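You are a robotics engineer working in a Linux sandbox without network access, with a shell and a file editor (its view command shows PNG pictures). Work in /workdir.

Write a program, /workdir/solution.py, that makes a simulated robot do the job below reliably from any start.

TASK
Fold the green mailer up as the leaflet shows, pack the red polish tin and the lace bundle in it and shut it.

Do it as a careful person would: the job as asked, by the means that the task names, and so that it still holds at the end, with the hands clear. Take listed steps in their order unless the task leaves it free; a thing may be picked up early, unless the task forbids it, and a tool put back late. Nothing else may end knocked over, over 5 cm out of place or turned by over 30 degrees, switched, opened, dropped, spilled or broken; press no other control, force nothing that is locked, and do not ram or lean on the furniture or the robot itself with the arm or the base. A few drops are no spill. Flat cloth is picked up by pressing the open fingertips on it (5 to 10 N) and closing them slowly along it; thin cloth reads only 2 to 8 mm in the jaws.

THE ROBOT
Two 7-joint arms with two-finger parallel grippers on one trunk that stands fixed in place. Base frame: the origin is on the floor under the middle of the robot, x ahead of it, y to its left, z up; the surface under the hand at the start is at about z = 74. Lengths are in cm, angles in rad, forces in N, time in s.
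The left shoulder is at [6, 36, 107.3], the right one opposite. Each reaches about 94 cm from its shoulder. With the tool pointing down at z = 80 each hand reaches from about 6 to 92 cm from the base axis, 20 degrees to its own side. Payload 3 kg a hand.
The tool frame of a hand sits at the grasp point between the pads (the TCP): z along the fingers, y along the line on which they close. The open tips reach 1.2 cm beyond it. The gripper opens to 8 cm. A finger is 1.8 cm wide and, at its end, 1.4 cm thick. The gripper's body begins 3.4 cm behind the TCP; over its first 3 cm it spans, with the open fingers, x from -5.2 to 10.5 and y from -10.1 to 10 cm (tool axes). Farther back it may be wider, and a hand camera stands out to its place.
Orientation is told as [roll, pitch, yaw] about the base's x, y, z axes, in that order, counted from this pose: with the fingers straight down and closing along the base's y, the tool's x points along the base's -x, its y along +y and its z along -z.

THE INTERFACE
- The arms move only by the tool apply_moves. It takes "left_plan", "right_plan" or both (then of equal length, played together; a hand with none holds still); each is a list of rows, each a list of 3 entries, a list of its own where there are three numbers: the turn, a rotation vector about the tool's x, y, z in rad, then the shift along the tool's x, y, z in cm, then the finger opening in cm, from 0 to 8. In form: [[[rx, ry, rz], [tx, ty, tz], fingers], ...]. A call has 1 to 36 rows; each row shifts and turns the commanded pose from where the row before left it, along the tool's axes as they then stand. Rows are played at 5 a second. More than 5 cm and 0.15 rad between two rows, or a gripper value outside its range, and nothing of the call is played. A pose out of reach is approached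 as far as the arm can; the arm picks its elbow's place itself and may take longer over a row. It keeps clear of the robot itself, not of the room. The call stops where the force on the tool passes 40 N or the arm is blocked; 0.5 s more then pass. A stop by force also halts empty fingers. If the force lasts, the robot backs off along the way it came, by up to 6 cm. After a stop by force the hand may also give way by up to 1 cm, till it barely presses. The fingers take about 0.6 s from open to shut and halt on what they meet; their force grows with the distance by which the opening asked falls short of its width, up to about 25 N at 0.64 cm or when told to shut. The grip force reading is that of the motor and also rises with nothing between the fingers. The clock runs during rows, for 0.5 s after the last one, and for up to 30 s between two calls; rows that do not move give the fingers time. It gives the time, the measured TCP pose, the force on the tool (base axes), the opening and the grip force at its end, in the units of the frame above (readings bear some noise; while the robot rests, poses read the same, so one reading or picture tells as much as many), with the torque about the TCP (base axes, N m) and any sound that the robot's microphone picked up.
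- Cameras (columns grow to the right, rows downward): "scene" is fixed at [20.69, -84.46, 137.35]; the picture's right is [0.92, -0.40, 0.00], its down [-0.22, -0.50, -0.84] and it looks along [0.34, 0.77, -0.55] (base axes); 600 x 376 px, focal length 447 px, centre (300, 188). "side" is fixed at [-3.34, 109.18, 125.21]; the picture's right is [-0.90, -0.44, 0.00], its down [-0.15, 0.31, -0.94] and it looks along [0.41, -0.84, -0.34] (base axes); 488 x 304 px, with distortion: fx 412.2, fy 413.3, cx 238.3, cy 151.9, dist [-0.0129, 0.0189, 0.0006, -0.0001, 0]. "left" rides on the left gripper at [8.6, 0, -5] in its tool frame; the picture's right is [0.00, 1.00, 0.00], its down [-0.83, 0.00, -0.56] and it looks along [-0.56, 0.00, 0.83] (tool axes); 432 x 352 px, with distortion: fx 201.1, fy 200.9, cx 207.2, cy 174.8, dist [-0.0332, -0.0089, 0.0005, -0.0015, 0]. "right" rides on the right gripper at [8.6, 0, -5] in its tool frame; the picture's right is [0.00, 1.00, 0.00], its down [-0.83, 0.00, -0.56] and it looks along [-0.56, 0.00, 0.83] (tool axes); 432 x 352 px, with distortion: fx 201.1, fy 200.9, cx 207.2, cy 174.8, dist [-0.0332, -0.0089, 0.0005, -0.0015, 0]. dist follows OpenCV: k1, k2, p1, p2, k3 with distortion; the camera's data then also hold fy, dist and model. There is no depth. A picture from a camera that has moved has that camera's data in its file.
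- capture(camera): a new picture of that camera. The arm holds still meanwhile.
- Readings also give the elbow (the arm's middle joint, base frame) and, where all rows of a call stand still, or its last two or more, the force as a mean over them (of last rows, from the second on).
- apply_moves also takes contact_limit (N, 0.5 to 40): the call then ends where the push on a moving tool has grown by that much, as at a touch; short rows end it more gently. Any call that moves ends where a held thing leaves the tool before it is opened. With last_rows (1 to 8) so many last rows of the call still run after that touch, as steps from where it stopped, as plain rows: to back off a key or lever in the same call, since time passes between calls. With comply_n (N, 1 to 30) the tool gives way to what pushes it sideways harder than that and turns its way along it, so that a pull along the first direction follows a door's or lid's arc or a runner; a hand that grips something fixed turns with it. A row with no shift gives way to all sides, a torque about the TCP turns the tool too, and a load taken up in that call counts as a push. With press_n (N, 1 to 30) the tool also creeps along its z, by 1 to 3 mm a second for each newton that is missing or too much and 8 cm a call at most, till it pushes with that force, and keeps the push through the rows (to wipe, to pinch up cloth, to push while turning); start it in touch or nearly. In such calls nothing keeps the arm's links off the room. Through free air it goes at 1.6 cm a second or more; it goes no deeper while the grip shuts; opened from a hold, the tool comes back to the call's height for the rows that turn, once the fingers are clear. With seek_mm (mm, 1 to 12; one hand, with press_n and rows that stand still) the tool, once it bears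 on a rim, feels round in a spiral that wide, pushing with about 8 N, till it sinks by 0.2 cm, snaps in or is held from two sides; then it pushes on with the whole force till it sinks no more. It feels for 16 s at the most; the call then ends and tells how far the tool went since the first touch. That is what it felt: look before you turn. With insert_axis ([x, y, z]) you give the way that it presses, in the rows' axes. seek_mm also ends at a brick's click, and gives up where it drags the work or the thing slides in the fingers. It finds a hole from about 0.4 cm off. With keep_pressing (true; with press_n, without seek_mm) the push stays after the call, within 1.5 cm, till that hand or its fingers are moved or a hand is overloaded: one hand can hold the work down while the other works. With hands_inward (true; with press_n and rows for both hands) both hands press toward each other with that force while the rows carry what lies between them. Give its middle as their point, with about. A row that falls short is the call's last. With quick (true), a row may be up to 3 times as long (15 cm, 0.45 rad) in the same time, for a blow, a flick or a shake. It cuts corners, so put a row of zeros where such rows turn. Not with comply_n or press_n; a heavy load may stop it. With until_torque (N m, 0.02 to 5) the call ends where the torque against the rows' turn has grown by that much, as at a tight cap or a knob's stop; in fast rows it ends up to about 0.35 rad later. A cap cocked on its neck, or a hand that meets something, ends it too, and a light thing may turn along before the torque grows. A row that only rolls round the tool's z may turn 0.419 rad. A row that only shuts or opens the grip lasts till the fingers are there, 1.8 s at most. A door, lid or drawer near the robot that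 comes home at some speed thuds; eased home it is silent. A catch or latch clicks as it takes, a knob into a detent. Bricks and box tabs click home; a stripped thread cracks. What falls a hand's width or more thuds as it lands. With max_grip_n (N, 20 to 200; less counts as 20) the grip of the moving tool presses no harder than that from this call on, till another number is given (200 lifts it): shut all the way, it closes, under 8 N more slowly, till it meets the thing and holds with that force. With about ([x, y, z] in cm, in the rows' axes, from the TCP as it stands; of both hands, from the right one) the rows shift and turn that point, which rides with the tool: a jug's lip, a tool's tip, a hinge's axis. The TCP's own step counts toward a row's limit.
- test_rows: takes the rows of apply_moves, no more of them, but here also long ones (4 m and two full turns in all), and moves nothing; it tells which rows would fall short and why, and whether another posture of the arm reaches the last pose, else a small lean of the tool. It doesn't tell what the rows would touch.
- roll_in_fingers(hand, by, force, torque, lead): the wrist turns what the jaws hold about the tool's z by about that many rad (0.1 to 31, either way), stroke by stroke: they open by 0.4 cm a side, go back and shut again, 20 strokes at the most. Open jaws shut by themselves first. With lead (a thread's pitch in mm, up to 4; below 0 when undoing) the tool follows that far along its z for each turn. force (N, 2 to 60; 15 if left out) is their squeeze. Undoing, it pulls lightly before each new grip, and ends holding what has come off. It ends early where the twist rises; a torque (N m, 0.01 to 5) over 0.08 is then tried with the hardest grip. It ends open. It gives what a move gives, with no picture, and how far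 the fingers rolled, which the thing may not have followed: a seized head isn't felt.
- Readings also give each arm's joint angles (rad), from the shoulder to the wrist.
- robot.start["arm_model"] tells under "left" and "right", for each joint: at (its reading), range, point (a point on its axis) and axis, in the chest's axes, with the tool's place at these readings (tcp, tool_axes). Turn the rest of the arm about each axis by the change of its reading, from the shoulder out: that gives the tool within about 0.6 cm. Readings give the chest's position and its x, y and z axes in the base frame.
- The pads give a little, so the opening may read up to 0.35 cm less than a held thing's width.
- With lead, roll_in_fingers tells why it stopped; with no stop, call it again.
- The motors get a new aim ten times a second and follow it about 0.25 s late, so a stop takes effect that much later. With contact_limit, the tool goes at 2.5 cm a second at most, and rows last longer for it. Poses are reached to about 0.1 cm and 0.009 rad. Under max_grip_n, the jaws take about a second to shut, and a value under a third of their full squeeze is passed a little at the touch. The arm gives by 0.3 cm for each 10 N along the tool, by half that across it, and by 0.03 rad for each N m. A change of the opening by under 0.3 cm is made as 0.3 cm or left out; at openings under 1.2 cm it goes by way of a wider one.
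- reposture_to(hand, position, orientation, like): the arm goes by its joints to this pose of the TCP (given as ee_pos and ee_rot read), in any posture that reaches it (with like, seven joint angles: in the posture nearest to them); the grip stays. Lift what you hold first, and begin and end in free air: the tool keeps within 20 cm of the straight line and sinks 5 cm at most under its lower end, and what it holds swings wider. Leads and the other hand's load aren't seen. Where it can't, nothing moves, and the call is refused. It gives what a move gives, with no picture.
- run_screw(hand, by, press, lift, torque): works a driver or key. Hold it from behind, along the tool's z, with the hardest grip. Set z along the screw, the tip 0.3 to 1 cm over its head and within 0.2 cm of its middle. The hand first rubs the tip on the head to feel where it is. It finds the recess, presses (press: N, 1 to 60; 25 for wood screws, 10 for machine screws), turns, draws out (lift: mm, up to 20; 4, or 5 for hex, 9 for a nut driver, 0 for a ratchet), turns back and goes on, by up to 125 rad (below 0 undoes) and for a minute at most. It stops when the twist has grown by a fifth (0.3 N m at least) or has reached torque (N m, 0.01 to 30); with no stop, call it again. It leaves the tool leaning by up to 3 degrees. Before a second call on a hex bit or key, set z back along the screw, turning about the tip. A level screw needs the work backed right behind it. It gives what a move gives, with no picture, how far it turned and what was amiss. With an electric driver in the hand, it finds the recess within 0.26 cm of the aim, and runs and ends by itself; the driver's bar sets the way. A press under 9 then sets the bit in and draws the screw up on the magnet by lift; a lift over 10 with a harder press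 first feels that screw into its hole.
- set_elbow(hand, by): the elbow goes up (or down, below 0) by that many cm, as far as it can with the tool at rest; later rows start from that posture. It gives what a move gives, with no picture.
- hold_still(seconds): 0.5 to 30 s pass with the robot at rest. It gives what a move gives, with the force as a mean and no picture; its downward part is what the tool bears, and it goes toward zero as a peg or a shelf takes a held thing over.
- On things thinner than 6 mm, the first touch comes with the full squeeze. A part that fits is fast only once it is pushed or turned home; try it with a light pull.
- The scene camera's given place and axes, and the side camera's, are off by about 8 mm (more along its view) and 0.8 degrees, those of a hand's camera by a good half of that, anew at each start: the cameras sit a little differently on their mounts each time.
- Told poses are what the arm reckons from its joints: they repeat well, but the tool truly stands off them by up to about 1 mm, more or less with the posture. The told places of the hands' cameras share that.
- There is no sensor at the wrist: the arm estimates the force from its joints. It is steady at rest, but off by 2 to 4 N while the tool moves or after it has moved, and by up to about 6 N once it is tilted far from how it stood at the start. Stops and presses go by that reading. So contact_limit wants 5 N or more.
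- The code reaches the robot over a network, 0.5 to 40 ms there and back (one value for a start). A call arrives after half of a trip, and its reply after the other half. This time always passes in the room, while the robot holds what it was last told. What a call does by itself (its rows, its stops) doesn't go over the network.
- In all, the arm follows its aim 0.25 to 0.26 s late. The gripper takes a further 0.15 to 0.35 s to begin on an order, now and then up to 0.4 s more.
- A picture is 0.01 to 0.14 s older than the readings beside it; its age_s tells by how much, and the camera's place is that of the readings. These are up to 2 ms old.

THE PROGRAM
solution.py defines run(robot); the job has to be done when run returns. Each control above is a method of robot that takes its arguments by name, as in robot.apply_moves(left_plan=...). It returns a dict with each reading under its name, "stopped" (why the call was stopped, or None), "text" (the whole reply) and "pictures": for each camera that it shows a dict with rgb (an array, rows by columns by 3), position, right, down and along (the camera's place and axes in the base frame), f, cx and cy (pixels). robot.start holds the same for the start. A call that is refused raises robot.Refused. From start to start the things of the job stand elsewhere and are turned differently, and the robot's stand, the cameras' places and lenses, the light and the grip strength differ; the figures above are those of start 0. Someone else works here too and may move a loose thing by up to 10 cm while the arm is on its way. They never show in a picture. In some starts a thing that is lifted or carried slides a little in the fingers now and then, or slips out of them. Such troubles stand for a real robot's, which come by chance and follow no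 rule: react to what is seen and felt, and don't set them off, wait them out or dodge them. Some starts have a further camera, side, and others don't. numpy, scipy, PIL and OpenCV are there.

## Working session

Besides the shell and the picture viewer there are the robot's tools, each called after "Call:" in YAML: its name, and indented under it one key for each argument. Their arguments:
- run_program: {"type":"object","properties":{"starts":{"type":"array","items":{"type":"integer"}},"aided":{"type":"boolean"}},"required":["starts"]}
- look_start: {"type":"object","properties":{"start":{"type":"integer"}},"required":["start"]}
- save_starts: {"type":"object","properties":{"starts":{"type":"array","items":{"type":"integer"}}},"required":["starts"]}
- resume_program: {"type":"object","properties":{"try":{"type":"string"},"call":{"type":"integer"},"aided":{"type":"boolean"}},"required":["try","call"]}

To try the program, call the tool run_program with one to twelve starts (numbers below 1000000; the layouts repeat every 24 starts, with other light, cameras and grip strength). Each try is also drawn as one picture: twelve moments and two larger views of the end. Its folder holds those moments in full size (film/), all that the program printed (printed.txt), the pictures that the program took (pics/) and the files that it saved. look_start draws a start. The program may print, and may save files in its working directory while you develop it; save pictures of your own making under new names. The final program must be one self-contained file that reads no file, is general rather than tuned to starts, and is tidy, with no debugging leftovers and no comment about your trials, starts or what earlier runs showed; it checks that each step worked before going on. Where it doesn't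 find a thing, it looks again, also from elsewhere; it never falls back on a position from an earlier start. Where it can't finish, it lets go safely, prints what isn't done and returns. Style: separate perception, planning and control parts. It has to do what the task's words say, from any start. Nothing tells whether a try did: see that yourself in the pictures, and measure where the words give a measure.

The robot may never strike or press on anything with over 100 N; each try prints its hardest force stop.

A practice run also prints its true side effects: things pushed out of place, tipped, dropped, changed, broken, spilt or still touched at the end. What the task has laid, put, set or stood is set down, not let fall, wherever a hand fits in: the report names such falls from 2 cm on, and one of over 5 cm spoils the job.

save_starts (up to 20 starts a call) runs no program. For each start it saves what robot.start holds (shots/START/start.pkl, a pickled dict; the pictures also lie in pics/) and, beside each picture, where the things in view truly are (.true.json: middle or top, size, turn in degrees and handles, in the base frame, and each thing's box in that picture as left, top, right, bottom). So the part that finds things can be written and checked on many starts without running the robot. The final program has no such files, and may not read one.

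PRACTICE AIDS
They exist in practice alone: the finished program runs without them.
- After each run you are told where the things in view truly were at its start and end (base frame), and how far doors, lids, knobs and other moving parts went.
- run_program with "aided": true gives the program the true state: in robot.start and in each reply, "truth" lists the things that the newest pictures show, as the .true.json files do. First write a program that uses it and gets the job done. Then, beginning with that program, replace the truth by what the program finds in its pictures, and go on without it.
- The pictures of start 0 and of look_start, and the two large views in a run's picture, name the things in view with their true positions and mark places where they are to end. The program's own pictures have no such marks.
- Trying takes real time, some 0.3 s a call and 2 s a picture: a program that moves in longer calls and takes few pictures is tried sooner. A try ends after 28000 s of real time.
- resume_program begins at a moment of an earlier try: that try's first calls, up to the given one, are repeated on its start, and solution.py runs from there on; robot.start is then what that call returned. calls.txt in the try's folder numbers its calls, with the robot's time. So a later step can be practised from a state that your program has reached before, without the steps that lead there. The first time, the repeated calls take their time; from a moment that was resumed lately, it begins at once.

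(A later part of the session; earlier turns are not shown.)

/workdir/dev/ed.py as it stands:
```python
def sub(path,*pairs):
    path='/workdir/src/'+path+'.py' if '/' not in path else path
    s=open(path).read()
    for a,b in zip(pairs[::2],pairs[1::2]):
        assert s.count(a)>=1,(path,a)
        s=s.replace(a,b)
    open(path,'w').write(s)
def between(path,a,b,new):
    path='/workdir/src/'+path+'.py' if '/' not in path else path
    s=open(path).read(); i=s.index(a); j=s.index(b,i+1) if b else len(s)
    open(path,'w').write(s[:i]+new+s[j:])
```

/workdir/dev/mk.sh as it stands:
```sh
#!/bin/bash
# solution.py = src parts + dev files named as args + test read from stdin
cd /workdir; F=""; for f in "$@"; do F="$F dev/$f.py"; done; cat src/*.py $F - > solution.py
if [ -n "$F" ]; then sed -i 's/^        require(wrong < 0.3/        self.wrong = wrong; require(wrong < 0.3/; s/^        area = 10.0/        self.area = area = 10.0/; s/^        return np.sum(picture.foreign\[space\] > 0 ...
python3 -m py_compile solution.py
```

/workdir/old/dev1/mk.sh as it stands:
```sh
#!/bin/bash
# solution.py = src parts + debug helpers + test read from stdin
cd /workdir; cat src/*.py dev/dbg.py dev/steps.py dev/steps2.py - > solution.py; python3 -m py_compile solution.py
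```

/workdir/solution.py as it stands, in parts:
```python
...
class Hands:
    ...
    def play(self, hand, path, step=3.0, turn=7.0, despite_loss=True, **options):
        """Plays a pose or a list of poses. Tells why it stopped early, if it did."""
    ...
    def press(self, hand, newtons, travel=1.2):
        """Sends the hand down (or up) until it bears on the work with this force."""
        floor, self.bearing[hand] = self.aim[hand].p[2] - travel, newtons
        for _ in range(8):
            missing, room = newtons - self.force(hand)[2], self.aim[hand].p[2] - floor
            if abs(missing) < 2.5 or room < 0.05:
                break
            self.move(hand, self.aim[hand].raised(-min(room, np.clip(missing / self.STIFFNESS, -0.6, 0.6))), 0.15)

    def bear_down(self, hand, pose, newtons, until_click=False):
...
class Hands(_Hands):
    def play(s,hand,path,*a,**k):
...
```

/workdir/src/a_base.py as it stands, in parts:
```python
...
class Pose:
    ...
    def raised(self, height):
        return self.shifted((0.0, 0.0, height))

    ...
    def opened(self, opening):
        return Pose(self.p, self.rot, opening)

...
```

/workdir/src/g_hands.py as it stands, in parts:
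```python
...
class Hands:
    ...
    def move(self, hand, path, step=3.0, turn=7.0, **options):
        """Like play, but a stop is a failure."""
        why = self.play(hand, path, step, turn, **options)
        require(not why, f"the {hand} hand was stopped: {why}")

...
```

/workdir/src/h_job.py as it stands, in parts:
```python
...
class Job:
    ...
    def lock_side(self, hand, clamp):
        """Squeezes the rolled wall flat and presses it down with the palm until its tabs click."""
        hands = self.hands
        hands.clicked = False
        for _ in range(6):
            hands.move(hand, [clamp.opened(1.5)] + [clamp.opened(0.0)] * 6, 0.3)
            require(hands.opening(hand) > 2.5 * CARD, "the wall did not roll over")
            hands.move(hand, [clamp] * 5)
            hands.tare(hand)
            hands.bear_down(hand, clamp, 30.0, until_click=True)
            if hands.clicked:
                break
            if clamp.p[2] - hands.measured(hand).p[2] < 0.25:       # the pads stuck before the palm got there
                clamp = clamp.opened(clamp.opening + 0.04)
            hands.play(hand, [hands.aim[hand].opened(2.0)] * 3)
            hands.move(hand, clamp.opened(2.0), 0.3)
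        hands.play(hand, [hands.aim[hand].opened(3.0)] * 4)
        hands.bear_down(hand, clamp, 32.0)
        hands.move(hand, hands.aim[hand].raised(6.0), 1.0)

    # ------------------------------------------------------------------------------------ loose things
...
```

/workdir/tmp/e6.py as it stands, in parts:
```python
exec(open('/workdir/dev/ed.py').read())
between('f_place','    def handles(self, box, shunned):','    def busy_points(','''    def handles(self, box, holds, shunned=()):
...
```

```bash
cd /workdir && echo 111; awk '$1>=452 && $1<=482' runs/099_start111/detail.txt | grep -v "fly:\|park:\|reposture" | cut -c1-200; echo 112; awk '$1>=366 && $1<=424' runs/099_start112/detail.txt | grep -v "fly:\|park:\|rise:\|reposture" | cut -c1-200; echo 113;  awk '$1>=458 && $1<=466' runs/099_start113/detail.txt | cut -c1-200
```

```text
111
452 take_side:1861/fold_side L(-5.4,7.0,4.7)F[-1  0  1]/0.29 R*(-0.9,-19.1,5.3)F[-1  0 -3]/1.51 riw=22 rwt=12 row=12 box0.2,0.4,-0  
453 pinch:1382/take_side L(-5.5,6.8,4.7)F[-1 -6 -1]/0.29 R*(-0.9,-19.3,4.9)F[-1  4 -2]/0.27 riw=33 rwt=15 row=6 box0.2,0.2,-0  
454 take_side:1863/fold_side L(-5.5,6.9,4.7)F[ 0 -4 -1]/0.29 R*(-0.9,-15.3,4.8)F[-4  2  5]/0.29 riw=99 rwt=6 row=0 box0.2,0.3,-0  
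455 fold_side:1842/<module> L(-5.5,7.0,4.6)F[-1 -1 -2]/0.29 R*(-0.9,-8.3,11.8)F[ 1 -2 -4]/0.27 riw=23 rwt=4 row=85 rfe=89 rbe=89 box0.1,0.2,-0  
456 fold_side:1844/<module> L(-5.5,7.0,4.6)F[-1 -2 -1]/0.29 R*(-0.9,-9.0,9.1)F[-1  0  1]/0.00 riw=90 rwt=15 rfe=87 row=55 rbe=86 box0.2,0.3,-0  
457 fold_side:1844/<module> L(-5.5,7.0,4.6)F[-1 -1 -2]/0.29 R*(-0.9,-9.9,7.5)F[-1 -3  0]/3.79 rwt=11 riw=74 row=81 rfe=89 rbe=89 box0.2,0.3,-0  
458 fold_side:1846/<module> L(-5.4,6.8,4.7)F[ 0 -7 -3]/0.29 R*(-1.0,-8.9,4.2)F[-2  6 -1]/1.85 riw=133 row=90 rfe=90 rwt=30 rbe=90 box0.1,0.2,-1  
459 lock_side:1870/fold_side L(-5.5,6.9,4.7)F[-2 -5 -2]/0.29 R*(-1.0,-9.3,3.8)F[-3  3 -3]/0.88 riw=123 rwt=56 box0.1,0.2,-1  
460 lock_side:1872/fold_side L(-5.5,6.9,4.7)F[-1 -6 -3]/0.29 R*(-1.0,-9.2,3.8)F[-1  3 -4]/1.05 rwt=53 box0.1,0.2,-1  
461 bear_down:1407/lock_side L(-5.5,6.8,4.7)F[-1 -8 -4]/0.29 R*(-1.0,-9.4,3.7)F[-1  2  3]/0.99 rwt=56 box0.1,0.1,-1  
462 bear_down:1407/lock_side L(-5.5,6.8,4.6)F[ 0 -9 -4]/0.27 R*(-1.0,-9.4,3.7)F[-2  4  4]/0.97 riw=121 rwt=58 box0.1,0.1,-1  
463 bear_down:1407/lock_side L(-5.5,6.8,4.6)F[  0 -10  -5]/0.27 R*(-1.0,-9.4,3.6)F[-2  7  6]/0.99  box0.1,0.1,-1  
464 bear_down:1407/lock_side L(-5.5,6.7,4.6)F[ -1 -10  -5]/0.27 R*(-1.0,-9.5,3.5)F[1 7 8]/1.00 riw=120 rwt=60 box0.1,0.1,-1  
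465 bear_down:1407/lock_side L(-5.5,6.7,4.6)F[  0 -10  -5]/0.27 R*(-1.0,-9.5,3.5)F[ 1  7 10]/1.00  box0.1,0.1,-1  
466 bear_down:1407/lock_side L(-5.5,6.7,4.6)F[  0 -10  -5]/0.27 R*(-1.0,-9.5,3.5)F[ 1  6 14]/1.00 riw=119 rwt=61 box0.1,0.1,-1  
467 bear_down:1407/lock_side L(-5.5,6.7,4.6)F[  0 -10  -5]/0.27 R*(-1.0,-9.5,3.4)F[-1  7 16]/0.99 riw=113 rwt=67 box0.1,0.1,-1  
468 bear_down:1407/lock_side L(-5.5,6.7,4.6)F[  0 -10  -5]/0.27 R*(-1.0,-9.5,3.3)F[ 2  6 17]/0.97 riw=102 rwt=78 box0.1,0.1,-1  
469 bear_down:1407/lock_side L(-5.5,6.7,4.7)F[  0 -10  -5]/0.27 R*(-1.0,-9.5,3.2)F[-1  6 21]/0.95 riw=100 rwt=80 box0.1,0.1,-1  
470 lock_side:1881/fold_side L(-5.4,7.0,4.7)F[ 0 -2 -3]/0.29 R*(-1.1,-9.3,3.3)F[ 0 -3  2]/2.96 rwt=79 box0.1,0.3,-1  
471 bear_down:1407/lock_side L(-5.5,6.9,4.7)F[ 0 -6 -3]/0.29 R*(-1.1,-9.4,3.2)F[-2  7 24]/2.96 rwt=80 box0.2,0.3,-0  
472 bear_down:1407/lock_side L(-5.4,6.9,4.7)F[ 0 -6 -3]/0.29 R*(-1.1,-9.4,3.2)F[-5  6 29]/2.96 riw=95 rwt=84 box0.2,0.3,-0  
473 bear_down:1407/lock_side L(-5.4,6.9,4.7)F[ 1 -6 -2]/0.29 R*(-1.1,-9.4,3.1)F[-5  9 30]/2.96 riw=89 rwt=90 box0.1,0.2,-0  
474 bear_down:1407/lock_side L(-5.4,6.9,4.7)F[ 1 -7 -3]/0.29 R*(-1.0,-9.5,3.1)F[-5  6 32]/2.96  box0.1,0.2,-0  
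475 lock_side:1883/fold_side L(-5.4,6.9,4.7)F[ 0 -6  0]/0.27 R*(-1.2,-10.2,7.5)F[ 0  3 -3]/3.03 rwt=89 riw=90 box0.2,-0.1,-1 tilt4 
476 rise:1416/fly L(-5.4,6.8,5.2)F[ 0 -9 11]/0.29 bw=89 box0.2,-0.9,-1 tilt17 
481 release:1578/let_go L*(-5.6,8.7,9.0)F[-2 -2 -2]/2.99  box-0.2,0.1,-0  
482 rise:1416/park  box-0.2,0.1,-0  
112
366 take_side:1858/fold_side L*(-5.6,7.8,4.9)F[1 4 0]/0.28 R(-1.0,-22.3,5.1)F[ 1  2 -1]/8.00 row=1 box0.1,0.1,-0 tilt11 
367 take_side:1859/fold_side L(-5.6,8.0,4.9)F[ 1  7 -3]/0.28 R*(-1.0,-18.5,5.2)F[ 2 -2  2]/8.00 riw=38 rwt=19 row=-8 box0.1,0.4,-0 tilt8 
368 take_side:1860/fold_side L*(-5.6,6.9,4.5)F[1 6 2]/0.28 R(-1.0,-18.4,5.1)F[ 2  1 -1]/8.00 riw=15 rwt=8 row=4 box0.1,-0.0,0  
369 take_side:1861/fold_side L(-5.6,6.9,4.5)F[1 6 1]/0.28 R*(-1.0,-19.1,5.3)F[0 2 1]/1.55 riw=23 rwt=13 row=12 box0.1,-0.1,0  
370 pinch:1382/take_side L(-5.6,6.9,4.4)F[2 2 0]/0.28 R*(-1.0,-19.5,5.0)F[-1  5  1]/0.28 riw=30 rwt=15 row=9 box0.1,-0.2,0  
371 take_side:1863/fold_side L(-5.6,7.0,4.5)F[2 4 0]/0.28 R*(-0.9,-15.5,4.7)F[-3  0  2]/0.28 riw=93 rwt=14 row=0 box0.1,-0.0,0  
372 fold_side:1842/<module> L(-5.6,7.0,4.5)F[4 5 0]/0.28 R*(-1.0,-8.3,11.8)F[-2 -1 -3]/0.28 riw=19 rwt=4 row=88 rfe=89 rbe=89 box0.1,-0.1,0  
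373 fold_side:1844/<module> L(-5.6,7.0,4.4)F[ 1  3 -2]/0.28 R*(-1.0,-9.0,9.2)F[-1  2  1]/0.00 riw=90 rwt=17 rfe=87 row=59 rbe=87 box0.1,-0.1,0  
374 fold_side:1844/<module> L(-5.6,7.0,4.4)F[ 2  6 -3]/0.28 R*(-1.0,-9.9,7.5)F[0 1 2]/3.77 rwt=11 riw=72 row=85 rfe=89 rbe=89 box0.1,-0.1,0  
375 fold_side:1846/<module> L(-5.6,6.9,4.4)F[ 2  4 -3]/0.28 R*(-1.0,-9.1,4.4)F[-2  1  5]/1.85 riw=133 row=90 rwt=28 box0.2,-0.1,1  
376 lock_side:1870/fold_side L(-5.6,7.0,4.4)F[ 3  6 -3]/0.28 R*(-1.0,-9.5,4.0)F[-2 -1  4]/0.90 riw=123 rwt=56 box0.2,0.0,1  
377 lock_side:1872/fold_side L(-5.6,6.9,4.4)F[ 2  2 -1]/0.28 R*(-1.0,-9.5,4.0)F[-2  2 -1]/1.05 rwt=52 box0.1,-0.1,0  
378 bear_down:1407/lock_side L(-5.5,7.0,4.5)F[1 4 1]/0.28 R*(-1.0,-9.5,3.9)F[ 0 -2 -1]/0.88 rwt=57 box0.2,0.1,1  stopped in row 2 (right hand): the held thing left the tool; the commanded pose is now 
379 bear_down:1407/lock_side L(-5.5,7.1,4.5)F[3 4 1]/0.28 R*(-1.0,-9.4,3.9)F[-2 -4  6]/0.88 riw=122 box0.2,0.0,0  
380 bear_down:1407/lock_side L(-5.5,7.1,4.5)F[3 5 0]/0.28 R*(-1.0,-9.4,3.9)F[-1 -3  8]/0.90  box0.2,0.1,1  
381 bear_down:1407/lock_side L(-5.5,7.0,4.5)F[2 4 0]/0.28 R*(-1.0,-9.4,3.9)F[-1 -1  9]/0.90 rwt=59 box0.2,0.1,1  
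382 bear_down:1407/lock_side L(-5.5,7.0,4.5)F[2 4 0]/0.28 R*(-1.0,-9.5,3.9)F[ 1  0 12]/0.90 riw=121 box0.2,0.0,0  
383 bear_down:1407/lock_side L(-5.5,7.0,4.5)F[3 4 1]/0.28 R*(-1.0,-9.5,3.9)F[ 1  0 17]/0.90  box0.2,0.0,0  
384 bear_down:1407/lock_side L(-5.5,7.0,4.5)F[2 4 0]/0.28 R*(-1.0,-9.5,3.9)F[ 0  1 19]/0.90  box0.2,0.0,0  
385 bear_down:1407/lock_side L(-5.5,7.0,4.5)F[2 3 0]/0.28 R*(-1.0,-9.5,3.9)F[-1  0 21]/0.90  box0.2,0.0,0  
386 bear_down:1407/lock_side L(-5.5,7.0,4.5)F[3 3 0]/0.28 R*(-1.0,-9.5,3.9)F[-1  1 25]/0.90  box0.1,0.0,0  
387 bear_down:1407/lock_side L(-5.5,7.0,4.5)F[3 3 0]/0.28 R*(-1.0,-9.5,3.9)F[-2 -1 28]/0.90 rwt=60 box0.1,0.0,0  
388 lock_side:1879/fold_side L(-5.5,7.0,4.5)F[1 2 1]/0.28 R*(-0.9,-9.4,3.9)F[ 0 -2  0]/2.00 riw=118 rwt=53 box0.2,0.0,1  
389 lock_side:1880/fold_side L(-5.5,7.0,4.5)F[1 2 1]/0.28 R*(-1.0,-9.4,3.8)F[ 1 -1  0]/2.00  box0.1,-0.0,0  
390 lock_side:1870/fold_side L(-5.5,7.0,4.5)F[2 4 0]/0.28 R*(-1.0,-9.5,3.8)F[ 0 -1  1]/0.88 riw=122 rwt=58 box0.2,0.0,0  
391 lock_side:1872/fold_side L(-5.5,7.0,4.5)F[1 3 0]/0.28 R*(-1.0,-9.5,3.8)F[ 1 -1  1]/0.90 riw=124 rwt=56 box0.1,0.0,0  
392 bear_down:1407/lock_side L(-5.5,7.1,4.5)F[2 3 0]/0.28 R*(-1.0,-9.5,3.8)F[-2 -1  3]/0.90 riw=122 rwt=58 box0.1,0.0,0  
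393 bear_down:1407/lock_side L(-5.5,7.0,4.5)F[1 3 0]/0.28 R*(-1.0,-9.5,3.8)F[-1  1  6]/0.90  box0.1,0.0,0  
394 bear_down:1407/lock_side L(-5.5,7.0,4.5)F[ 2  3 -2]/0.28 R*(-1.0,-9.5,3.8)F[-2 -1  9]/0.90  box0.1,0.0,0  
395 bear_down:1407/lock_side L(-5.5,7.0,4.5)F[ 3  3 -1]/0.28 R*(-1.0,-9.5,3.8)F[-1  0 12]/0.90 riw=121 rwt=59 box0.1,0.0,0  
396 bear_down:1407/lock_side L(-5.5,7.0,4.5)F[ 3  3 -1]/0.28 R*(-1.0,-9.5,3.8)F[-1 -2 16]/0.90  box0.1,0.0,0  
397 bear_down:1407/lock_side L(-5.5,7.0,4.5)F[ 3  3 -1]/0.28 R*(-1.0,-9.5,3.8)F[-1  0 17]/0.90  box0.1,0.0,0  
398 bear_down:1407/lock_side L(-5.5,7.0,4.5)F[ 3  3 -1]/0.28 R*(-1.0,-9.5,3.7)F[ 0 -2 21]/0.90  box0.1,0.0,0  
399 bear_down:1407/lock_side L(-5.5,7.0,4.5)F[ 2  3 -1]/0.28 R*(-1.0,-9.5,3.7)F[ 1  0 22]/0.90  box0.1,0.0,0  
400 bear_down:1407/lock_side L(-5.5,7.0,4.5)F[ 3  4 -1]/0.28 R*(-1.0,-9.5,3.7)F[-2 -3 28]/0.90 rwt=60 box0.1,0.0,0  
401 bear_down:1407/lock_side L(-5.5,7.0,4.5)F[ 3  4 -1]/0.28 R*(-1.0,-9.5,3.7)F[ 0 -1 28]/0.90  box0.1,0.0,0  
402 lock_side:1879/fold_side L(-5.5,7.0,4.5)F[ 0  1 -1]/0.28 R*(-1.0,-9.5,3.7)F[0 1 1]/2.00 riw=118 rwt=53 box0.1,0.0,0  
403 lock_side:1880/fold_side L(-5.5,7.0,4.5)F[-1  0 -1]/0.28 R*(-1.1,-9.5,3.8)F[ 2  0 -2]/2.00 riw=116 rwt=55 box0.1,-0.0,0  
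404 lock_side:1870/fold_side L(-5.5,7.0,4.5)F[1 2 0]/0.28 R*(-1.0,-9.5,3.8)F[ 1 -1 -2]/0.88 riw=122 rwt=58 box0.2,0.0,0  
405 lock_side:1872/fold_side L(-5.5,7.0,4.5)F[ 1  1 -1]/0.28 R*(-1.0,-9.4,3.8)F[ 1  0 -2]/1.07 rwt=55 box0.1,0.0,0  
406 bear_down:1407/lock_side L(-5.5,7.0,4.4)F[ 1  0 -1]/0.28 R*(-1.0,-9.5,3.8)F[-1  2  1]/1.05 rwt=56 box0.2,-0.0,0  
407 bear_down:1407/lock_side L(-5.6,7.0,4.4)F[ 0  1 -1]/0.28 R*(-1.0,-9.5,3.6)F[0 1 1]/1.02 riw=120 rwt=57 box0.2,-0.1,0  stopped in row 2 (right hand): the held thing left the tool; the commanded pos
408 bear_down:1407/lock_side L(-5.6,6.9,4.4)F[1 1 0]/0.28 R*(-1.0,-9.6,3.5)F[0 2 5]/1.02  box0.1,-0.1,0  
409 bear_down:1407/lock_side L(-5.5,7.0,4.4)F[ 1  1 -1]/0.28 R*(-1.0,-9.5,3.5)F[-2  0  7]/1.02  box0.2,-0.0,1  
410 bear_down:1407/lock_side L(-5.5,7.0,4.4)F[ 1  1 -1]/0.28 R*(-1.0,-9.5,3.5)F[-2  0 10]/1.02  box0.2,-0.0,1  
411 bear_down:1407/lock_side L(-5.6,7.0,4.4)F[ 1  1 -1]/0.28 R*(-1.0,-9.5,3.5)F[-1  1 14]/1.02 riw=117 rwt=62 box0.2,-0.0,1  
412 bear_down:1407/lock_side L(-5.6,7.0,4.4)F[ 1  1 -1]/0.28 R*(-1.0,-9.5,3.5)F[ 1  1 15]/1.05 riw=115 rwt=64 box0.2,-0.0,1  
413 bear_down:1407/lock_side L(-5.6,7.0,4.4)F[ 1  2 -1]/0.28 R*(-1.0,-9.5,3.4)F[-1 -2 18]/1.07 riw=109 rwt=69 box0.2,-0.0,1  
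414 bear_down:1407/lock_side L(-5.6,7.0,4.4)F[1 1 0]/0.28 R*(-1.0,-9.5,3.4)F[ 1  0 20]/1.10  box0.2,-0.0,1  
415 bear_down:1407/lock_side L(-5.6,7.0,4.4)F[ 1  2 -1]/0.28 R*(-1.0,-9.5,3.4)F[ 0 -1 24]/1.10  box0.2,-0.0,1  
416 bear_down:1407/lock_side L(-5.6,7.0,4.5)F[1 2 0]/0.28 R*(-1.0,-9.5,3.4)F[ 2  0 27]/1.10  box0.2,-0.0,1  
417 bear_down:1407/lock_side L(-5.6,7.0,4.4)F[1 2 0]/0.28 R*(-1.0,-9.5,3.4)F[ 0 -1 29]/1.10  box0.2,-0.0,1  
418 lock_side:1879/fold_side L(-5.6,7.0,4.4)F[ 0  2 -2]/0.28 R*(-1.0,-9.5,3.5)F[ 1 -2  4]/2.02 rwt=62 box0.2,-0.0,1  
419 lock_side:1880/fold_side L(-5.5,7.0,4.4)F[ 0  2 -1]/0.28 R*(-1.0,-9.5,3.8)F[-1  0  1]/2.02  box0.1,-0.1,0  
420 lock_side:1870/fold_side L(-5.6,7.0,4.4)F[ 0  5 -1]/0.28 R*(-1.0,-9.5,3.8)F[ 0 -2  1]/0.90 riw=118 box0.1,-0.0,0  
421 lock_side:1872/fold_side L(-5.6,7.0,4.4)F[-1  3 -2]/0.28 R*(-1.0,-9.5,3.8)F[0 0 1]/1.05 riw=119 rwt=59 box0.1,-0.0,0  
422 bear_down:1407/lock_side L(-5.6,7.0,4.4)F[-2  5 -1]/0.28 R*(-1.0,-9.5,3.6)F[ 0 -1  0]/0.90  box0.1,-0.0,0  
423 bear_down:1407/lock_side L(-5.5,7.0,4.4)F[-1  5 -2]/0.28 R*(-1.0,-9.5,3.6)F[-1 -2  3]/0.90  box0.2,-0.0,0  
424 bear_down:1407/lock_side L(-5.5,7.0,4.4)F[-1  5 -1]/0.28 R*(-1.0,-9.5,3.6)F[-1 -3  8]/0.90  box0.2,-0.0,0  
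113
458 fly:1445/take_side L(-5.7,6.8,4.6)F[0 2 0]/0.29  box-0.1,-0.1,-0  
459 take_side:1856/fold_side L(-5.7,6.9,4.6)F[-1  2  0]/0.29 R*(-0.9,-22.3,5.1)F[ 1  0 -1]/8.00  box-0.1,-0.1,-0  
460 take_side:1858/fold_side L*(-5.7,7.8,5.1)F[0 2 1]/0.29 R(-0.9,-22.3,5.1)F[1 0 0]/8.00 row=1 box-0.0,0.4,-0  
461 take_side:1859/fold_side L(-5.6,8.2,5.2)F[-3 15  3]/0.29 R*(-0.6,-19.2,5.4)F[  2 -18   3]/8.00 riw=12 box0.1,1.0,1  
462 take_side:1860/fold_side L*(-5.6,7.6,4.8)F[-4 26  9]/0.29 R(-0.6,-19.2,5.4)F[  3 -17   3]/8.00  box0.1,0.9,1  
463 take_side:1861/fold_side L(-5.5,7.6,4.7)F[-4 26  7]/0.29 R*(-0.5,-19.8,6.1)F[  3 -17  17]/1.54 riw=48 rwt=0 box0.2,1.1,1  
464 pinch:1382/take_side L(-5.5,7.5,4.7)F[ 0  0 -1]/0.29 R*(-0.4,-20.3,5.7)F[ 1  1 -2]/0.00 riw=25 rwt=7 box0.2,1.0,0  stopped in row 5 (right hand): the force on the tool passed its limit at 41 N (th
465 release:1578/let_go L(-5.5,7.6,4.7)F[-1  0 -1]/0.29 R*(-0.5,-22.9,9.5)F[ 1  1 -2]/3.01  box0.2,1.1,0  
466 rise:1416/park L(-5.5,7.6,4.7)F[0 0 0]/0.29  box0.2,1.1,0  
```

```bash
cd /workdir && sed -n '/^class SideFold/,/^def flap_grip/p' src/e_fold.py; for d in runs/102*; do echo "$(basename $d) $(grep -c 'lock_side' $d/detail.txt) cycles: $(grep -c 'lock_side:.*fold_side' $d/detail.txt)  $(grep '~' $d/log.txt | tr -d '\n')"; done
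```

```text
class SideFold:
    """Raises an outer wall, rolls the inner wall over the ears and presses its tabs home."""

    WALL, RIDGE_WIDTH, GRIP = TOP_Y - BASE_Y, INNER_Y - TOP_Y, 5.1

    def __init__(self, box, side):
        self.cut = cut = Section.level(box, 90 * side, BASE_Y, side, 180)
        self.hook = [cut.far((15.0, 1.6), 38), cut.far((11.0, 1.6), 38)]
        tip = polar((6.9, 0.7), self.GRIP - TIP, 53)
        self.close = [cut.far((10.2, 2.5), 37, 6.5)] + [cut.far(tip, 35, opening) for opening in (4.5, 3.0, 1.5)]
        self.grip = self.pinch(0.0, 55, 3)
        self.crease = [self.pinch(0.0, 64, 2), self.pinch(0.2, 73, 1)
                       ] + [self.pinch(1.0, deg, 0, 17) for deg in (82, 90, 98, 106)]
        held = polar(arc(self.WALL + self.RIDGE_WIDTH, 87), self.GRIP - 0.2 - TIP, 112)
        self.bend = [cut.far(held, -22, opening) for opening in (1.5, 3.0, 5.0)]
        self.bend += [cut.far((-1.0, 9.5), 5, 5.0), cut.far((-1.3, 8.6), 24, 5.0)]
        self.bend += [cut.far((-1.7, 8.1), 38, opening) for opening in (5, 4, 3, 2, 1, 0, 0, 0)]
        self.bend += [cut.near((-1.1, 7.95), 22, 0.0)]
        self.straddle = [cut.near((-0.4, 7.85), 8, opening) for opening in (0, 2, 4, 6, 7.5, 7.5, 7.5)]
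        self.straddle += [cut.span((near, 7.8), far) for near, far in (
            (-0.5, (5.8, 3.7)), (-0.8, (4.4, 3.8)), (-1.3, (3.0, 4.5)), (-1.8, (1.6, 5.15)), (-2.1, (0.7, 5.25)))]
        self.roll = [cut.span(self.face(deg, radius, ridge), (out, up)) for deg, radius, ridge, out, up in (
            (90, 2.8, 22, 0.4, 5.3), (110, 3.3, 24, 0.3, 5.0), (130, 3.8, 26, 0.25, 4.5),
            (145, 4.2, 30, 0.2, 3.5), (158, 4.3, 40, 0.2, 2.95), (168, 4.1, 50, 0.2, 2.85))]
        self.clamp = cut.near((-0.8, 2.6), 0, 0.92)

    def pinch(self, deeper, deg, wall, ridge=20):
        """A pinch on the inner wall as it points at deg."""
        crease = polar(arc(self.WALL, wall), self.RIDGE_WIDTH, wall + ridge)
        return self.cut.pinch(polar(crease, self.GRIP - deeper, deg), deg)

    def face(self, deg, radius, ridge):
        """A point on the outside of the inner wall, rolled by deg over the upright outer wall."""
        return skin(radius, deg, polar(arc(self.WALL, 90), self.RIDGE_WIDTH, 90 + ridge))

    def lift(self, begin):
        """The pinch swings the outer wall up from an angle."""
        return [self.pinch(0.2, deg, wall, ridge) for wall, deg, ridge in (
            (0, 92, 15), (0, 80, 12), (15, 82, 8), (30, 86, 6), (45, 91, 5), (60, 97, 4), (75, 104, 4), (87, 112, 4)
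        ) if wall >= min(begin, 87)]

    def scoop(self, begin):
        """The open fingers lift the outer wall from an angle, its inner wall being folded over already."""
        path = [self.cut.far(arc(5.4, deg), 38) for deg in np.linspace(np.clip(begin - 12, 14, 60), 85, 8)]
        return [path[0].backed(5.0)] + path

    def path(self):
        return self.hook + self.close + self.crease + self.lift(0) + self.bend + self.straddle + self.roll


def flap_grip(box, lid, deg):
102_start122 56 cycles: 16     ~ 309 heard: click, click   ~ 399 heard: click, click
102_start123 57 cycles: 16     ~ 285 heard: click, click   ~ 375 heard: click, click
102_start124 71 cycles: 20     ~ 289 heard: click, click   ~ 392 heard: click, click
102_start125 74 cycles: 20     ~ 452 heard: click, click   ~ 549 heard: click, click
102_start126 88 cycles: 24     ~ 319 heard: click, click   ~ 436 heard: click, click
102_start127 71 cycles: 21     ~ 296 heard: click, click   ~ 388 heard: click, click
102_start128 71 cycles: 21     ~ 322 heard: click, click   ~ 414 heard: click, click
102_start129 71 cycles: 20     ~ 328 heard: click, click   ~ 420 heard: click, click
102_start130 93 cycles: 28     ~ 344 heard: click, click   ~ 434 heard: click, click
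102_start131 83 cycles: 24     ~ 336 heard: click, click   ~ 435 heard: click, click
102_start132 61 cycles: 16     ~ 353 heard: click, click   ~ 444 heard: click, click
102_start133 60 cycles: 16     ~ 321 heard: click, click   ~ 399 heard: click, click
```

```bash
cd /workdir && for d in runs/102* runs/099*; do grep -h "lock_side:188[34]" $d/detail.txt | sed 's/lock_side:[0-9]*.fold_side//' | cut -c1-150; done | awk '{print}' | head -60
```

```text
313  L*(-1.2,9.9,7.8)F[-1  0 -2]/2.94 R(-5.8,-7.0,4.6)F[ 3  0 -3]/0.29  box-0.1,-0.0,0  
405  L(-5.7,6.9,4.6)F[-1  0  0]/0.29 R*(-1.1,-9.9,7.8)F[-1 -1  1]/2.96 rwt=90 box-0.0,-0.0,0  
300  L*(-1.3,9.8,8.0)F[ 1 -4  0]/3.04 R(-5.9,-6.8,4.6)F[ 0  1 -2]/0.28  box-0.2,0.0,-0  
379  L(-5.7,6.7,5.0)F[ 1 -4 -1]/0.28 R*(-1.2,-9.8,7.8)F[-1 -2  0]/2.96  box-0.0,-0.0,0  
304  L*(-1.3,9.8,7.9)F[ 0 -3  0]/3.04 R(-6.1,-6.8,4.5)F[2 1 0]/0.29  box-0.4,0.1,-1  
398  L(-5.5,6.9,4.5)F[ 2 -3  1]/0.29 R*(-1.3,-9.8,7.7)F[-2 -4  0]/2.96  box0.2,0.0,-0  
456  L*(-1.1,9.8,7.8)F[ 0 -1  1]/2.96 R(-5.6,-7.1,4.5)F[ 1 -1 -2]/0.29  box0.1,-0.0,-0  
564  L(-5.8,6.8,4.4)F[ 0 -1  2]/0.29 R*(-1.2,-10.0,7.8)F[0 1 1]/3.04  box-0.1,0.0,-0  
333  L*(-1.3,9.8,7.9)F[0 0 0]/3.06 R(-6.0,-6.6,4.6)F[ 2  1 -3]/0.29  box-0.1,-0.0,-1  
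443  L(-5.5,7.0,4.5)F[ 0 -1  1]/0.29 R*(-1.4,-10.0,7.6)F[ 0  1 -1]/2.96  box0.0,-0.1,-0  
299  L*(-1.2,9.6,8.0)F[ 1  0 -1]/2.99 R(-6.5,-6.8,4.5)F[-2 -1 -1]/0.28  box-0.6,0.1,-2  
392  L(-5.7,7.0,4.5)F[ 1 -1  0]/0.28 R*(-1.4,-9.7,7.6)F[-1  1 -2]/3.06 rwt=89 box-0.1,-0.0,-0  
337  L*(-1.5,9.8,7.9)F[-1 -1  0]/2.96 R(-6.1,-6.8,4.5)F[ 1  2 -2]/0.28  box-0.3,0.1,-1  
419  L(-5.6,7.1,4.5)F[ 0 -1  0]/0.28 R*(-1.1,-9.9,7.9)F[ 0  1 -1]/2.96  box-0.1,-0.1,-1  
333  L*(-1.4,9.8,7.8)F[-1  1 -1]/3.04 R(-5.7,-6.8,4.5)F[ 2 -1 -2]/0.29  box0.0,-0.1,-0  
426  L(-5.5,7.0,4.7)F[-1  1  0]/0.29 R*(-1.5,-9.9,7.6)F[-1  2  0]/2.95  box0.1,-0.1,-0  
348  L*(-1.2,9.6,7.9)F[ 0 -1  0]/3.03 R(-6.4,-6.5,4.5)F[ 0  0 -3]/0.30  box-0.6,0.1,-2  
439  L(-5.6,7.0,4.5)F[ 0 -2  0]/0.30 R*(-1.1,-9.9,7.8)F[ 0  0 -1]/2.97  box0.1,0.1,0  
352  L*(-1.4,9.7,7.8)F[2 1 0]/3.04 R(-6.3,-6.9,4.6)F[1 1 0]/0.28  box-0.5,-0.0,-1  
443  L(-5.8,7.1,4.5)F[ 2  0 -2]/0.28 R*(-1.3,-9.9,7.7)F[-1  0  0]/3.04  box-0.1,-0.1,0  
357  L*(-1.4,9.8,7.8)F[-1  2  0]/2.96 R(-6.2,-6.5,4.6)F[ 0  1 -1]/0.28  box-0.4,-0.1,-1  
450  L(-5.6,7.1,4.7)F[ 1  2 -1]/0.28 R*(-1.3,-9.8,7.7)F[0 5 0]/2.96  box0.0,-0.0,-0  
325  L*(-1.1,9.8,7.7)F[ 1 -2  0]/2.98 R(-6.3,-6.8,4.8)F[ 1  1 -2]/0.28  box-0.4,-0.1,-2  
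405  L(-5.6,6.9,4.5)F[ 1 -1 -2]/0.28 R*(-1.3,-9.9,7.5)F[-1  4 -6]/2.95  box0.1,-0.1,0  
367  L*(-1.3,10.0,7.8)F[ 0 -1  0]/2.98 R(-6.2,-6.7,4.8)F[-1  0 -3]/0.28  box-0.3,0.0,-1  
449  L(-5.6,6.8,4.6)F[ 0 -1  0]/0.28 R*(-1.3,-9.9,7.7)F[-1 -3  0]/2.95  box-0.0,-0.0,-0  
395  L*(-1.3,9.8,7.8)F[ 0 -4 -4]/2.99 R(-6.1,-6.7,4.6)F[-1  0 -3]/0.27  box-0.2,0.1,-1  
475  L(-5.4,6.9,4.7)F[ 0 -6  0]/0.27 R*(-1.2,-10.2,7.5)F[ 0  3 -3]/3.03 rwt=89 riw=90 box0.2,-0.1,-1 tilt4 
612  L(-5.5,6.9,4.6)F[-1 -3 -1]/0.29 R*(-1.6,-9.9,7.4)F[ 2 -1 -1]/2.96  box0.1,0.0,-1  
312  L*(-1.4,9.8,7.8)F[ 1  5 -2]/2.98 R(-5.9,-6.9,4.5)F[-2  2 -3]/0.28  box-0.1,-0.1,-1  
479  L(-5.5,7.0,4.4)F[ 1  2 -1]/0.28 R*(-0.9,-10.3,7.5)F[-1 -1  2]/2.98 rwt=51 row=82 box0.2,-0.1,1  
513  L(-5.5,7.1,4.4)F[ 0  2 -1]/0.28 R*(-1.2,-10.1,7.4)F[-1 -1 -4]/2.95  box0.0,-0.0,-1  
406  L*(-1.3,9.7,8.0)F[-1  1  0]/2.94 R(-5.8,-6.9,4.5)F[-1  2 -2]/0.29  box-0.1,-0.0,0  
542  L(-5.6,7.6,4.8)F[1 2 0]/0.29 R*(-1.4,-9.8,7.8)F[ 0  2 -1]/2.94  box-0.0,-0.1,-0  
319  L*(-1.4,9.9,7.8)F[ 0 -4 -2]/2.96 R(-6.5,-6.7,4.6)F[-1  0  1]/0.29  box-0.5,0.1,-2  
400  L(-5.6,6.8,4.6)F[ 0 -4 -2]/0.29 R*(-1.4,-9.8,7.5)F[ 0 -2  1]/2.96  box0.1,0.1,-0  
376  L*(-1.4,9.8,7.8)F[ 1 -1 -1]/3.05 R(-6.2,-6.7,4.5)F[ 0  0 -1]/0.27  box-0.3,0.1,-1  
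457  L(-5.6,7.1,4.5)F[ 2 -2 -1]/0.27 R*(-1.3,-9.9,7.5)F[0 1 0]/2.94  box0.1,0.1,-0  
372  L*(-1.1,9.8,7.8)F[1 0 1]/2.97 R(-5.8,-6.9,4.4)F[ 0  2 -3]/0.30  box-0.1,-0.0,-0  
466  L(-5.7,7.0,4.5)F[0 0 1]/0.30 R*(-1.3,-9.9,7.6)F[ 0  2 -1]/2.97  box-0.2,-0.0,-1  
327  L*(-1.2,9.8,7.9)F[ 1 -1 -1]/2.98 R(-6.4,-6.7,4.5)F[ 0  0 -2]/0.28  box-0.5,0.0,-2  
423  L(-5.7,6.9,4.5)F[1 0 0]/0.28 R*(-1.0,-10.0,7.8)F[ 0  0 -1]/2.96  box-0.0,-0.0,-0  
306  L*(-1.2,9.6,8.0)F[-1 -2 -2]/2.97 R(-6.2,-6.6,4.6)F[ 1 -1 -2]/0.26  box-0.3,0.0,-1  
401  L(-5.7,7.0,4.6)F[-1 -2  1]/0.30 R*(-1.4,-9.9,7.6)F[1 0 0]/2.94  box-0.1,-0.0,0  
339  L*(-1.2,9.6,7.9)F[-1 -3  0]/2.98 R(-6.3,-6.6,4.6)F[ 0 -1 -2]/0.28  box-0.5,-0.0,-2  
431  L(-5.7,6.9,4.5)F[-1 -1  1]/0.28 R*(-1.4,-9.8,7.8)F[0 1 0]/2.96  box0.0,-0.1,0  
336  L*(-1.3,9.9,7.9)F[0 0 0]/2.97 R(-5.6,-6.8,4.5)F[-1 -1 -4]/0.28  box0.1,0.0,0  
432  L(-5.5,7.1,4.7)F[-1 -1 -1]/0.28 R*(-1.3,-9.9,7.7)F[ 1 -1 -2]/2.97  box0.1,0.1,-0  
303  L*(-1.3,9.8,7.8)F[-1 -2 -1]/2.96 R(-5.8,-6.9,4.4)F[-1 -2 -1]/0.29  box-0.0,-0.0,-0  
385  L(-5.6,7.1,4.5)F[-1 -3  0]/0.29 R*(-0.9,-10.0,7.6)F[ 2  0 -2]/2.96  box-0.1,-0.0,-0  
```

```bash
cd /workdir && python3 - <<'E'
exec(open('dev/ed.py').read())
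sub('h_job','''        hands.move(hand, hands.aim[hand].raised(6.0), 1.0)
''','''        hands.move(hand, [clamp.opened(3.0).raised(height) for height in (0.0, 4.5)], 1.0)
''')
E
grep -l "^[0-9]* press:.*stopped" runs/09*/detail.txt runs/10*/detail.txt; cat src/a_base.py src/d_arm.py
```

```text
"""Fold a flat mailer blank into a box, pack a tin and a lace bundle in it and shut it.

Units are cm, N and degrees. The mailer's frame has its origin on the table under the middle of
the box's base, X toward the lid, Y to the left of X and Z up. A side is +1 (left) or -1 (right).

The parts: geometry, the mailer's shape, perception, planning (arms, folds, places) and control.
"""
import itertools
import math
import re

import cv2
import numpy as np
from scipy.spatial.transform import Rotation

LEFT, RIGHT = "left", "right"
OTHER = {LEFT: RIGHT, RIGHT: LEFT}
SIDE_OF = {LEFT: 1, RIGHT: -1}
HAND_ON = {1: LEFT, -1: RIGHT}
TIN, LACE = "tin", "lace bundle"
WIDTH, RADIUS = {TIN: 5.4, LACE: 2.4}, {TIN: 2.7, LACE: 5.1}
OFFSET = {TIN: 0.0, LACE: 3.0}      # how far from its middle a thing is gripped for packing

TABLE = 74.0
OVERHEAD = TABLE + 27.8             # nothing on the table reaches this height
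CARRIED = 3.0                       # how high the loose things are carried over the table
PARK = {LEFT: (46.0, 42.0, 110.0), RIGHT: (45.0, -38.0, 112.0)}
TOOL_DOWN = np.diag([-1.0, 1.0, -1.0])
TIP = 1.2                           # the finger tips lie this far beyond the TCP
WRIST = 16.0                        # and the wrist this far behind it
FINGER = 1.4                        # thickness of a finger at its tip
CAMERA = np.array([8.6, 0.0, -5.0])  # place of a hand's camera in tool axes
CAMERA_AXES = np.array([(0.0, -0.827, -0.562), (1.0, 0.0, 0.0), (0.0, -0.562, 0.827)])
HAND_HULL = np.array([(x, y, z) for xs, ys, zs in (
    ((-0.9, 0.9), (-5.4, 5.4), (TIP,)), ((-2.2, 2.2), (-10.2, 0.0, 10.2), (-3.4,)),
    ((-3.2, 3.2), (-10.2, 10.2), (-10.5,)), ((-5.2, 10.5), (-1.6, 1.6), (-3.8, -7.8)),
    ((0.0,), (-9.5, 9.5), (-14.0,)), ((-5.5, 5.5), (-5.5, 5.5), (-19.0, -28.0)))
    for x in xs for y in ys for z in zs])
# fingers, their rail, camera and wrist with a margin: least and greatest x, greatest y and z in tool axes
HAND_PARTS = ((-1.6, 1.6, 6.3, TIP), (-3.7, 3.7, 10.7, -2.9), (-5.8, 11.0, 2.6, -3.1), (-6.0, 6.0, 6.0, -10.0))


class Failure(Exception):
    """A step could not be done."""


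def require(condition, complaint):
    if not condition:
        raise Failure(complaint)


# =================================================================================== geometry

def sin(deg):
    return np.sin(np.radians(deg))


def cos(deg):
    return np.cos(np.radians(deg))


def wrap(deg):
    return (deg + 180.0) % 360.0 - 180.0


def bearing(vector):
    return float(np.degrees(np.arctan2(vector[1], vector[0])))


def toward(heading):
    return np.array([cos(heading), sin(heading), 0.0])


def polar(centre, radius, deg):
    return centre[0] + radius * cos(deg), centre[1] + radius * sin(deg)


def spin(axis, deg):
    """Rotation matrix about a unit axis."""
    x, y, z = axis
    k = np.array([[0.0, -z, y], [z, 0.0, -x], [-y, x, 0.0]])
    return np.eye(3) + sin(deg) * k + (1.0 - cos(deg)) * k @ k


def yaw(deg):
    return spin((0, 0, 1), deg)


def rotvec(matrix):
    return cv2.Rodrigues(matrix)[0][:, 0]


def turned(vector):
    """The rotation matrix of a rotation vector."""
    return cv2.Rodrigues(vector)[0]


def down(camera_heading):
    """Tool pointing down, with its camera toward this heading."""
    return yaw(camera_heading - 180.0) @ TOOL_DOWN


def lean(heading, deg):
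    """Rotation that tips the top of the tool toward this heading."""
    return spin(toward(heading + 90.0), deg)


def pad(rot, opening, heading):
    """Tool coordinates of the end of the pad on the finger that lies toward this heading."""
    return np.array([0.0, np.sign(rot[:, 1] @ toward(heading)) * opening / 2.0, TIP])


class Pose:
    """Where a hand is to be: TCP position, tool axes and finger opening."""

    def __init__(self, position, rot, opening):
        self.p, self.rot, self.opening = np.array(position, float), rot, float(opening)

    def shifted(self, shift):
        return Pose(self.p + shift, self.rot, self.opening)

    def raised(self, height):
        return self.shifted((0.0, 0.0, height))

    def backed(self, distance):
        return self.shifted(-distance * self.rot[:, 2])

    def opened(self, opening):
        return Pose(self.p, self.rot, opening)

    def hull(self):
        return HAND_HULL @ self.rot.T + self.p

    def touches(self, points):
        """Whether the hand meets any of these points on its way here along its fingers."""
        x, y, z = ((points - self.p) @ self.rot).T
        return any(np.any((x0 < x) & (x < x1) & (abs(y) < y1) & (z < z1)) for x0, x1, y1, z1 in HAND_PARTS)

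    def over(self, height):
        """Raised until no part of the hand is lower than this height."""
        return self.raised(max(0.0, height - self.hull()[:, 2].min()))

    def blend(self, other, share):
        turn = turned(rotvec(self.rot.T @ other.rot) * share)
        return Pose(self.p + (other.p - self.p) * share, self.rot @ turn, other.opening)

    def steps_to(self, other, step, turn):
        angle = np.degrees(np.linalg.norm(rotvec(self.rot.T @ other.rot)))
        return int(max(1, np.ceil(max(np.linalg.norm(other.p - self.p) / step, angle / turn) - 1e-6)))


def dense(start, path, step, turn):
    """The poses from start along a path, no farther apart than step and turn."""
    poses = []
    for goal in path:
        count = start.steps_to(goal, step, turn)
        poses += [start.blend(goal, (i + 1) / count) for i in range(count)]
        start = goal
    return poses


class Frame:
    """A frame that stands on the table."""

    def __init__(self, x, y, heading):
        self.origin, self.heading, self.rot = np.array([x, y, TABLE]), float(heading), yaw(heading)

    def world(self, points):
        return np.asarray(points, float) @ self.rot.T + self.origin

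    def local(self, points):
        return (np.asarray(points, float) - self.origin) @ self.rot

    def shifted(self, x, y, turn=0.0):
        return Frame(*self.world((x, y, 0.0))[:2], self.heading + turn)

    def blend(self, other, share):
        return Frame(*(self.origin + (other.origin - self.origin) * share)[:2],
                     self.heading + wrap(other.heading - self.heading) * share)

    def distance(self, other, radius=10.0):
        """About how far a point at this radius moves between the two frames."""
        turn = np.radians(wrap(other.heading - self.heading))
        return float(np.hypot(np.linalg.norm(other.origin - self.origin), radius * turn))

    def pose(self, point, rot, opening, tool_point=(0.0, 0.0, TIP)):
        """The hand pose that puts a point of the tool on a point of this frame."""
        rot = self.rot @ rot
        return Pose(self.world(point) - rot @ np.asarray(tool_point, float), rot, opening)

    def carried(self, pose, goal):
        """A hand pose that moves along when this frame moves to the goal frame."""
        return Pose(goal.world(self.local(pose.p)), goal.rot @ self.rot.T @ pose.rot, pose.opening)

    def tilted(self, pose, heading, offset, deg):
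        """A hand pose turned about a line on the table, so that what lies toward heading rises."""
        turn, pivot = lean(self.heading + heading, -deg), self.world(offset * toward(heading))
        return Pose(pivot + turn @ (pose.p - pivot), turn @ pose.rot, pose.opening)



# ============================================================================ planning: arms

CROSS = np.cross(np.eye(3)[:, None], np.eye(3))      # the cross product as a tensor
DAMPING = 1e-3 * np.eye(6)


class Kinematics:
    """One arm, from the model that the robot tells at the start."""

    def __init__(self, start, hand):
        model = start["arm_model"][hand]
        axes, chest = np.array(start["chest axes"]).T, np.array(start["chest position"])
        self.zero, self.limits = np.array(model["at"]), np.array(model["range"])
        self.lines, self.twists = [], []
        for point, axis in zip(model["point"] @ axes.T + chest, model["axis"] @ axes.T):
            axis, twist = axis / np.linalg.norm(axis), np.zeros((4, 4))
            twist[:3] = np.c_[np.cross(np.eye(3), axis), np.cross(point, axis)]
            self.lines.append(np.array([(*point, 1.0), (*axis, 0.0)]).T)
            self.twists.append((twist, twist @ twist))
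        self.tcp, self.tool = axes @ model["tcp"] + chest, axes @ np.array(model["tool_axes"]).T
        self.hand, self.shoulder = hand, self.lines[1][:3, 0]

    def extension(self, pose):
        """How far out from the shoulder the wrist is, seen from above."""
        return float(np.hypot(*(pose.p - WRIST * pose.rot[:, 2] - self.shoulder)[:2]))

    def room_for(self, other, pose):
        """How far the other hand is to its own side of this arm, which reaches to a pose. Seen from above."""
        line, offset = (pose.p - self.shoulder)[:2], (other.p - self.shoulder)[:2]
        if offset @ line > line @ line:
            return float(np.linalg.norm(offset - line))
        return SIDE_OF[self.hand] * (line[1] * offset[0] - line[0] * offset[1]) / np.linalg.norm(line)

    def parked(self, pose):
        """The pose with this orientation that has the wrist over the parking place."""
        return Pose(np.add(PARK[self.hand], (0.0, 0.0, WRIST)), pose.rot, pose.opening).backed(-WRIST)

    def way_up(self, pose):
        """The poses by which the hand leaves a pose upward. Near its shoulder it has to go outward as well."""
        cramped = 37.0 - self.extension(pose)
        if cramped < 0.0:
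            return [pose.over(OVERHEAD)]
        outward = toward(bearing(self.parked(pose).p - pose.p))
        return [pose.over(TABLE + 11.0), pose.over(OVERHEAD).shifted(1.2 * cramped * outward)]

    def eased(self, pose):
        """A pose a little higher, and nearer to the middle of the arm's reach."""
        outward = toward(bearing(pose.backed(WRIST).p - self.shoulder))
        return pose.shifted(5.0 * np.sign(50.0 - self.extension(pose)) * outward).raised(1.5)

    def forward(self, q):
        """The TCP, the tool's axes, and for each joint a point on its axis and that axis."""
        move, placed = np.eye(4), []
        for angle, (across, square), line in zip(q - self.zero, self.twists, self.lines):
            placed.append(move @ line)
            move = move + move @ (math.sin(angle) * across + (1.0 - math.cos(angle)) * square)
        points, axes = np.array(placed)[:, :3].transpose(2, 0, 1)
        return move[:3, :3] @ self.tcp + move[:3, 3], move[:3, :3] @ self.tool, points, axes

    def solve(self, pose, q, rounds=8, swivel=None):
        """Least joint motion from q to the pose; with swivel, the elbow is drawn that far out."""
        for i in range(rounds):
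            p, rot, points, axes = self.forward(q)
            error = np.concatenate([(pose.p - p) / 30.0, rotvec(pose.rot @ rot.T)])
            steering = swivel is not None and i < rounds - 6
            if error @ error < 1e-6 and not steering:
                break
            jac = np.concatenate([np.einsum("ijk,nj,nk->in", CROSS, axes, (p - points) / 30.0), axes.T])
            inverse = np.linalg.solve(jac @ jac.T + DAMPING, jac).T
            step = inverse @ error
            if steering:
                step += (np.eye(7)[2] - inverse @ jac[:, 2]) * (swivel - q[2])
            q = (q + step * min(1.0, 0.5 / (abs(step).max() + 1e-9))).clip(*self.limits.T)
        return q, math.sqrt(error @ error), points

    def ease(self, q, points, pose):
        """How far a posture is from joint limits, singularities, the robot's body, and a low or inward elbow."""
        limit = np.minimum(q - self.limits[:, 0], self.limits[:, 1] - q).min()
        _, outward, up = (points[3] - points[0]) * (1, SIDE_OF[self.hand], 1)
        body = min(4.0 * (2.88 - q[3]), (self.extension(pose) - 22.0) / 8.0)
        return min(limit + 0.25, 0.8 * q[5], 0.5 * (q[3] - 0.4), body, (up + 10.0) / 25.0, (outward + 25.0) / 25.0)

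    def follow(self, q, poses):
        """The worst ease along a path that is tracked from q, and the last posture."""
        worst = 9.0
        for pose in poses:
            q, error, points = self.solve(pose, q)
            worst = min(worst, self.ease(q, points, pose) if error < 4e-3 else -error)
            if worst < 0.0:
                break
        return worst, q

    def posture_for(self, path):
        """How well the arm can follow a path (below 0: not at all), and the parked posture in which to set out."""
        way = self.way_up(path[0])[::-1]
        legs = (dense(self.parked(path[0]), [self.parked(path[0]), way[0]], 8.0, 20.0),
                dense(way[0], way[1:] + path[:1], 8.0, 20.0), dense(path[0], path, 8.0, 20.0))
        best, wrists = (-9.0, None), ((-1, -2.4), (-1, 0.6), (1, -0.8))
        for low, swivel, (roll, twist) in itertools.product((2, 1), (1.1, 0.7, 0.2), wrists):
            before, after = sum(legs[:low], []), sum(legs[low:], [])
            seed = np.array([0.2 - 0.5 * swivel, 0.4 + 0.6 * swivel, swivel, 2.0, roll * swivel, 1.1, twist])
            q = self.solve(before[-1], seed, 24, swivel)[0]
            score = self.follow(q, after)[0]
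            if score > best[0] + 0.02:
                on_the_way, q = self.follow(q, before[::-1])
                best = max(best, (min(score, 1.5 * on_the_way), q), key=lambda option: option[0])
            if best[0] > 0.45:
                break
        return best
```

```bash
cd /workdir && python3 - <<'E'
exec(open('dev/ed.py').read())
sub('g_hands','''            if abs(missing) < 2.5 or room < 0.05:
                break
            self.move(hand, self.aim[hand].raised(-min(room, np.clip(missing / self.STIFFNESS, -0.6, 0.6))), 0.15)
''','''            sink = min(room, np.clip(missing / self.STIFFNESS, -0.6, 0.6))
            if abs(missing) < 2.5 or room < 0.05 or self.play(hand, self.aim[hand].raised(-sink), 0.15):
                break
''')
E
dev/mk.sh </dev/null && wc -l solution.py && awk 'length>120' solution.py | wc -l; grep -n -i "truth\|open(\|pickle\|debug\|aided" solution.py; python3 -m pyflakes solution.py 2>&1 | head; md5sum solution.py; rm -rf bak/src_l; cp -r src bak/src_l
```

```text
2107 solution.py
0
python3.13: No module named pyflakes
903e6a7bd4222db8247bb052126d5070  solution.py
```

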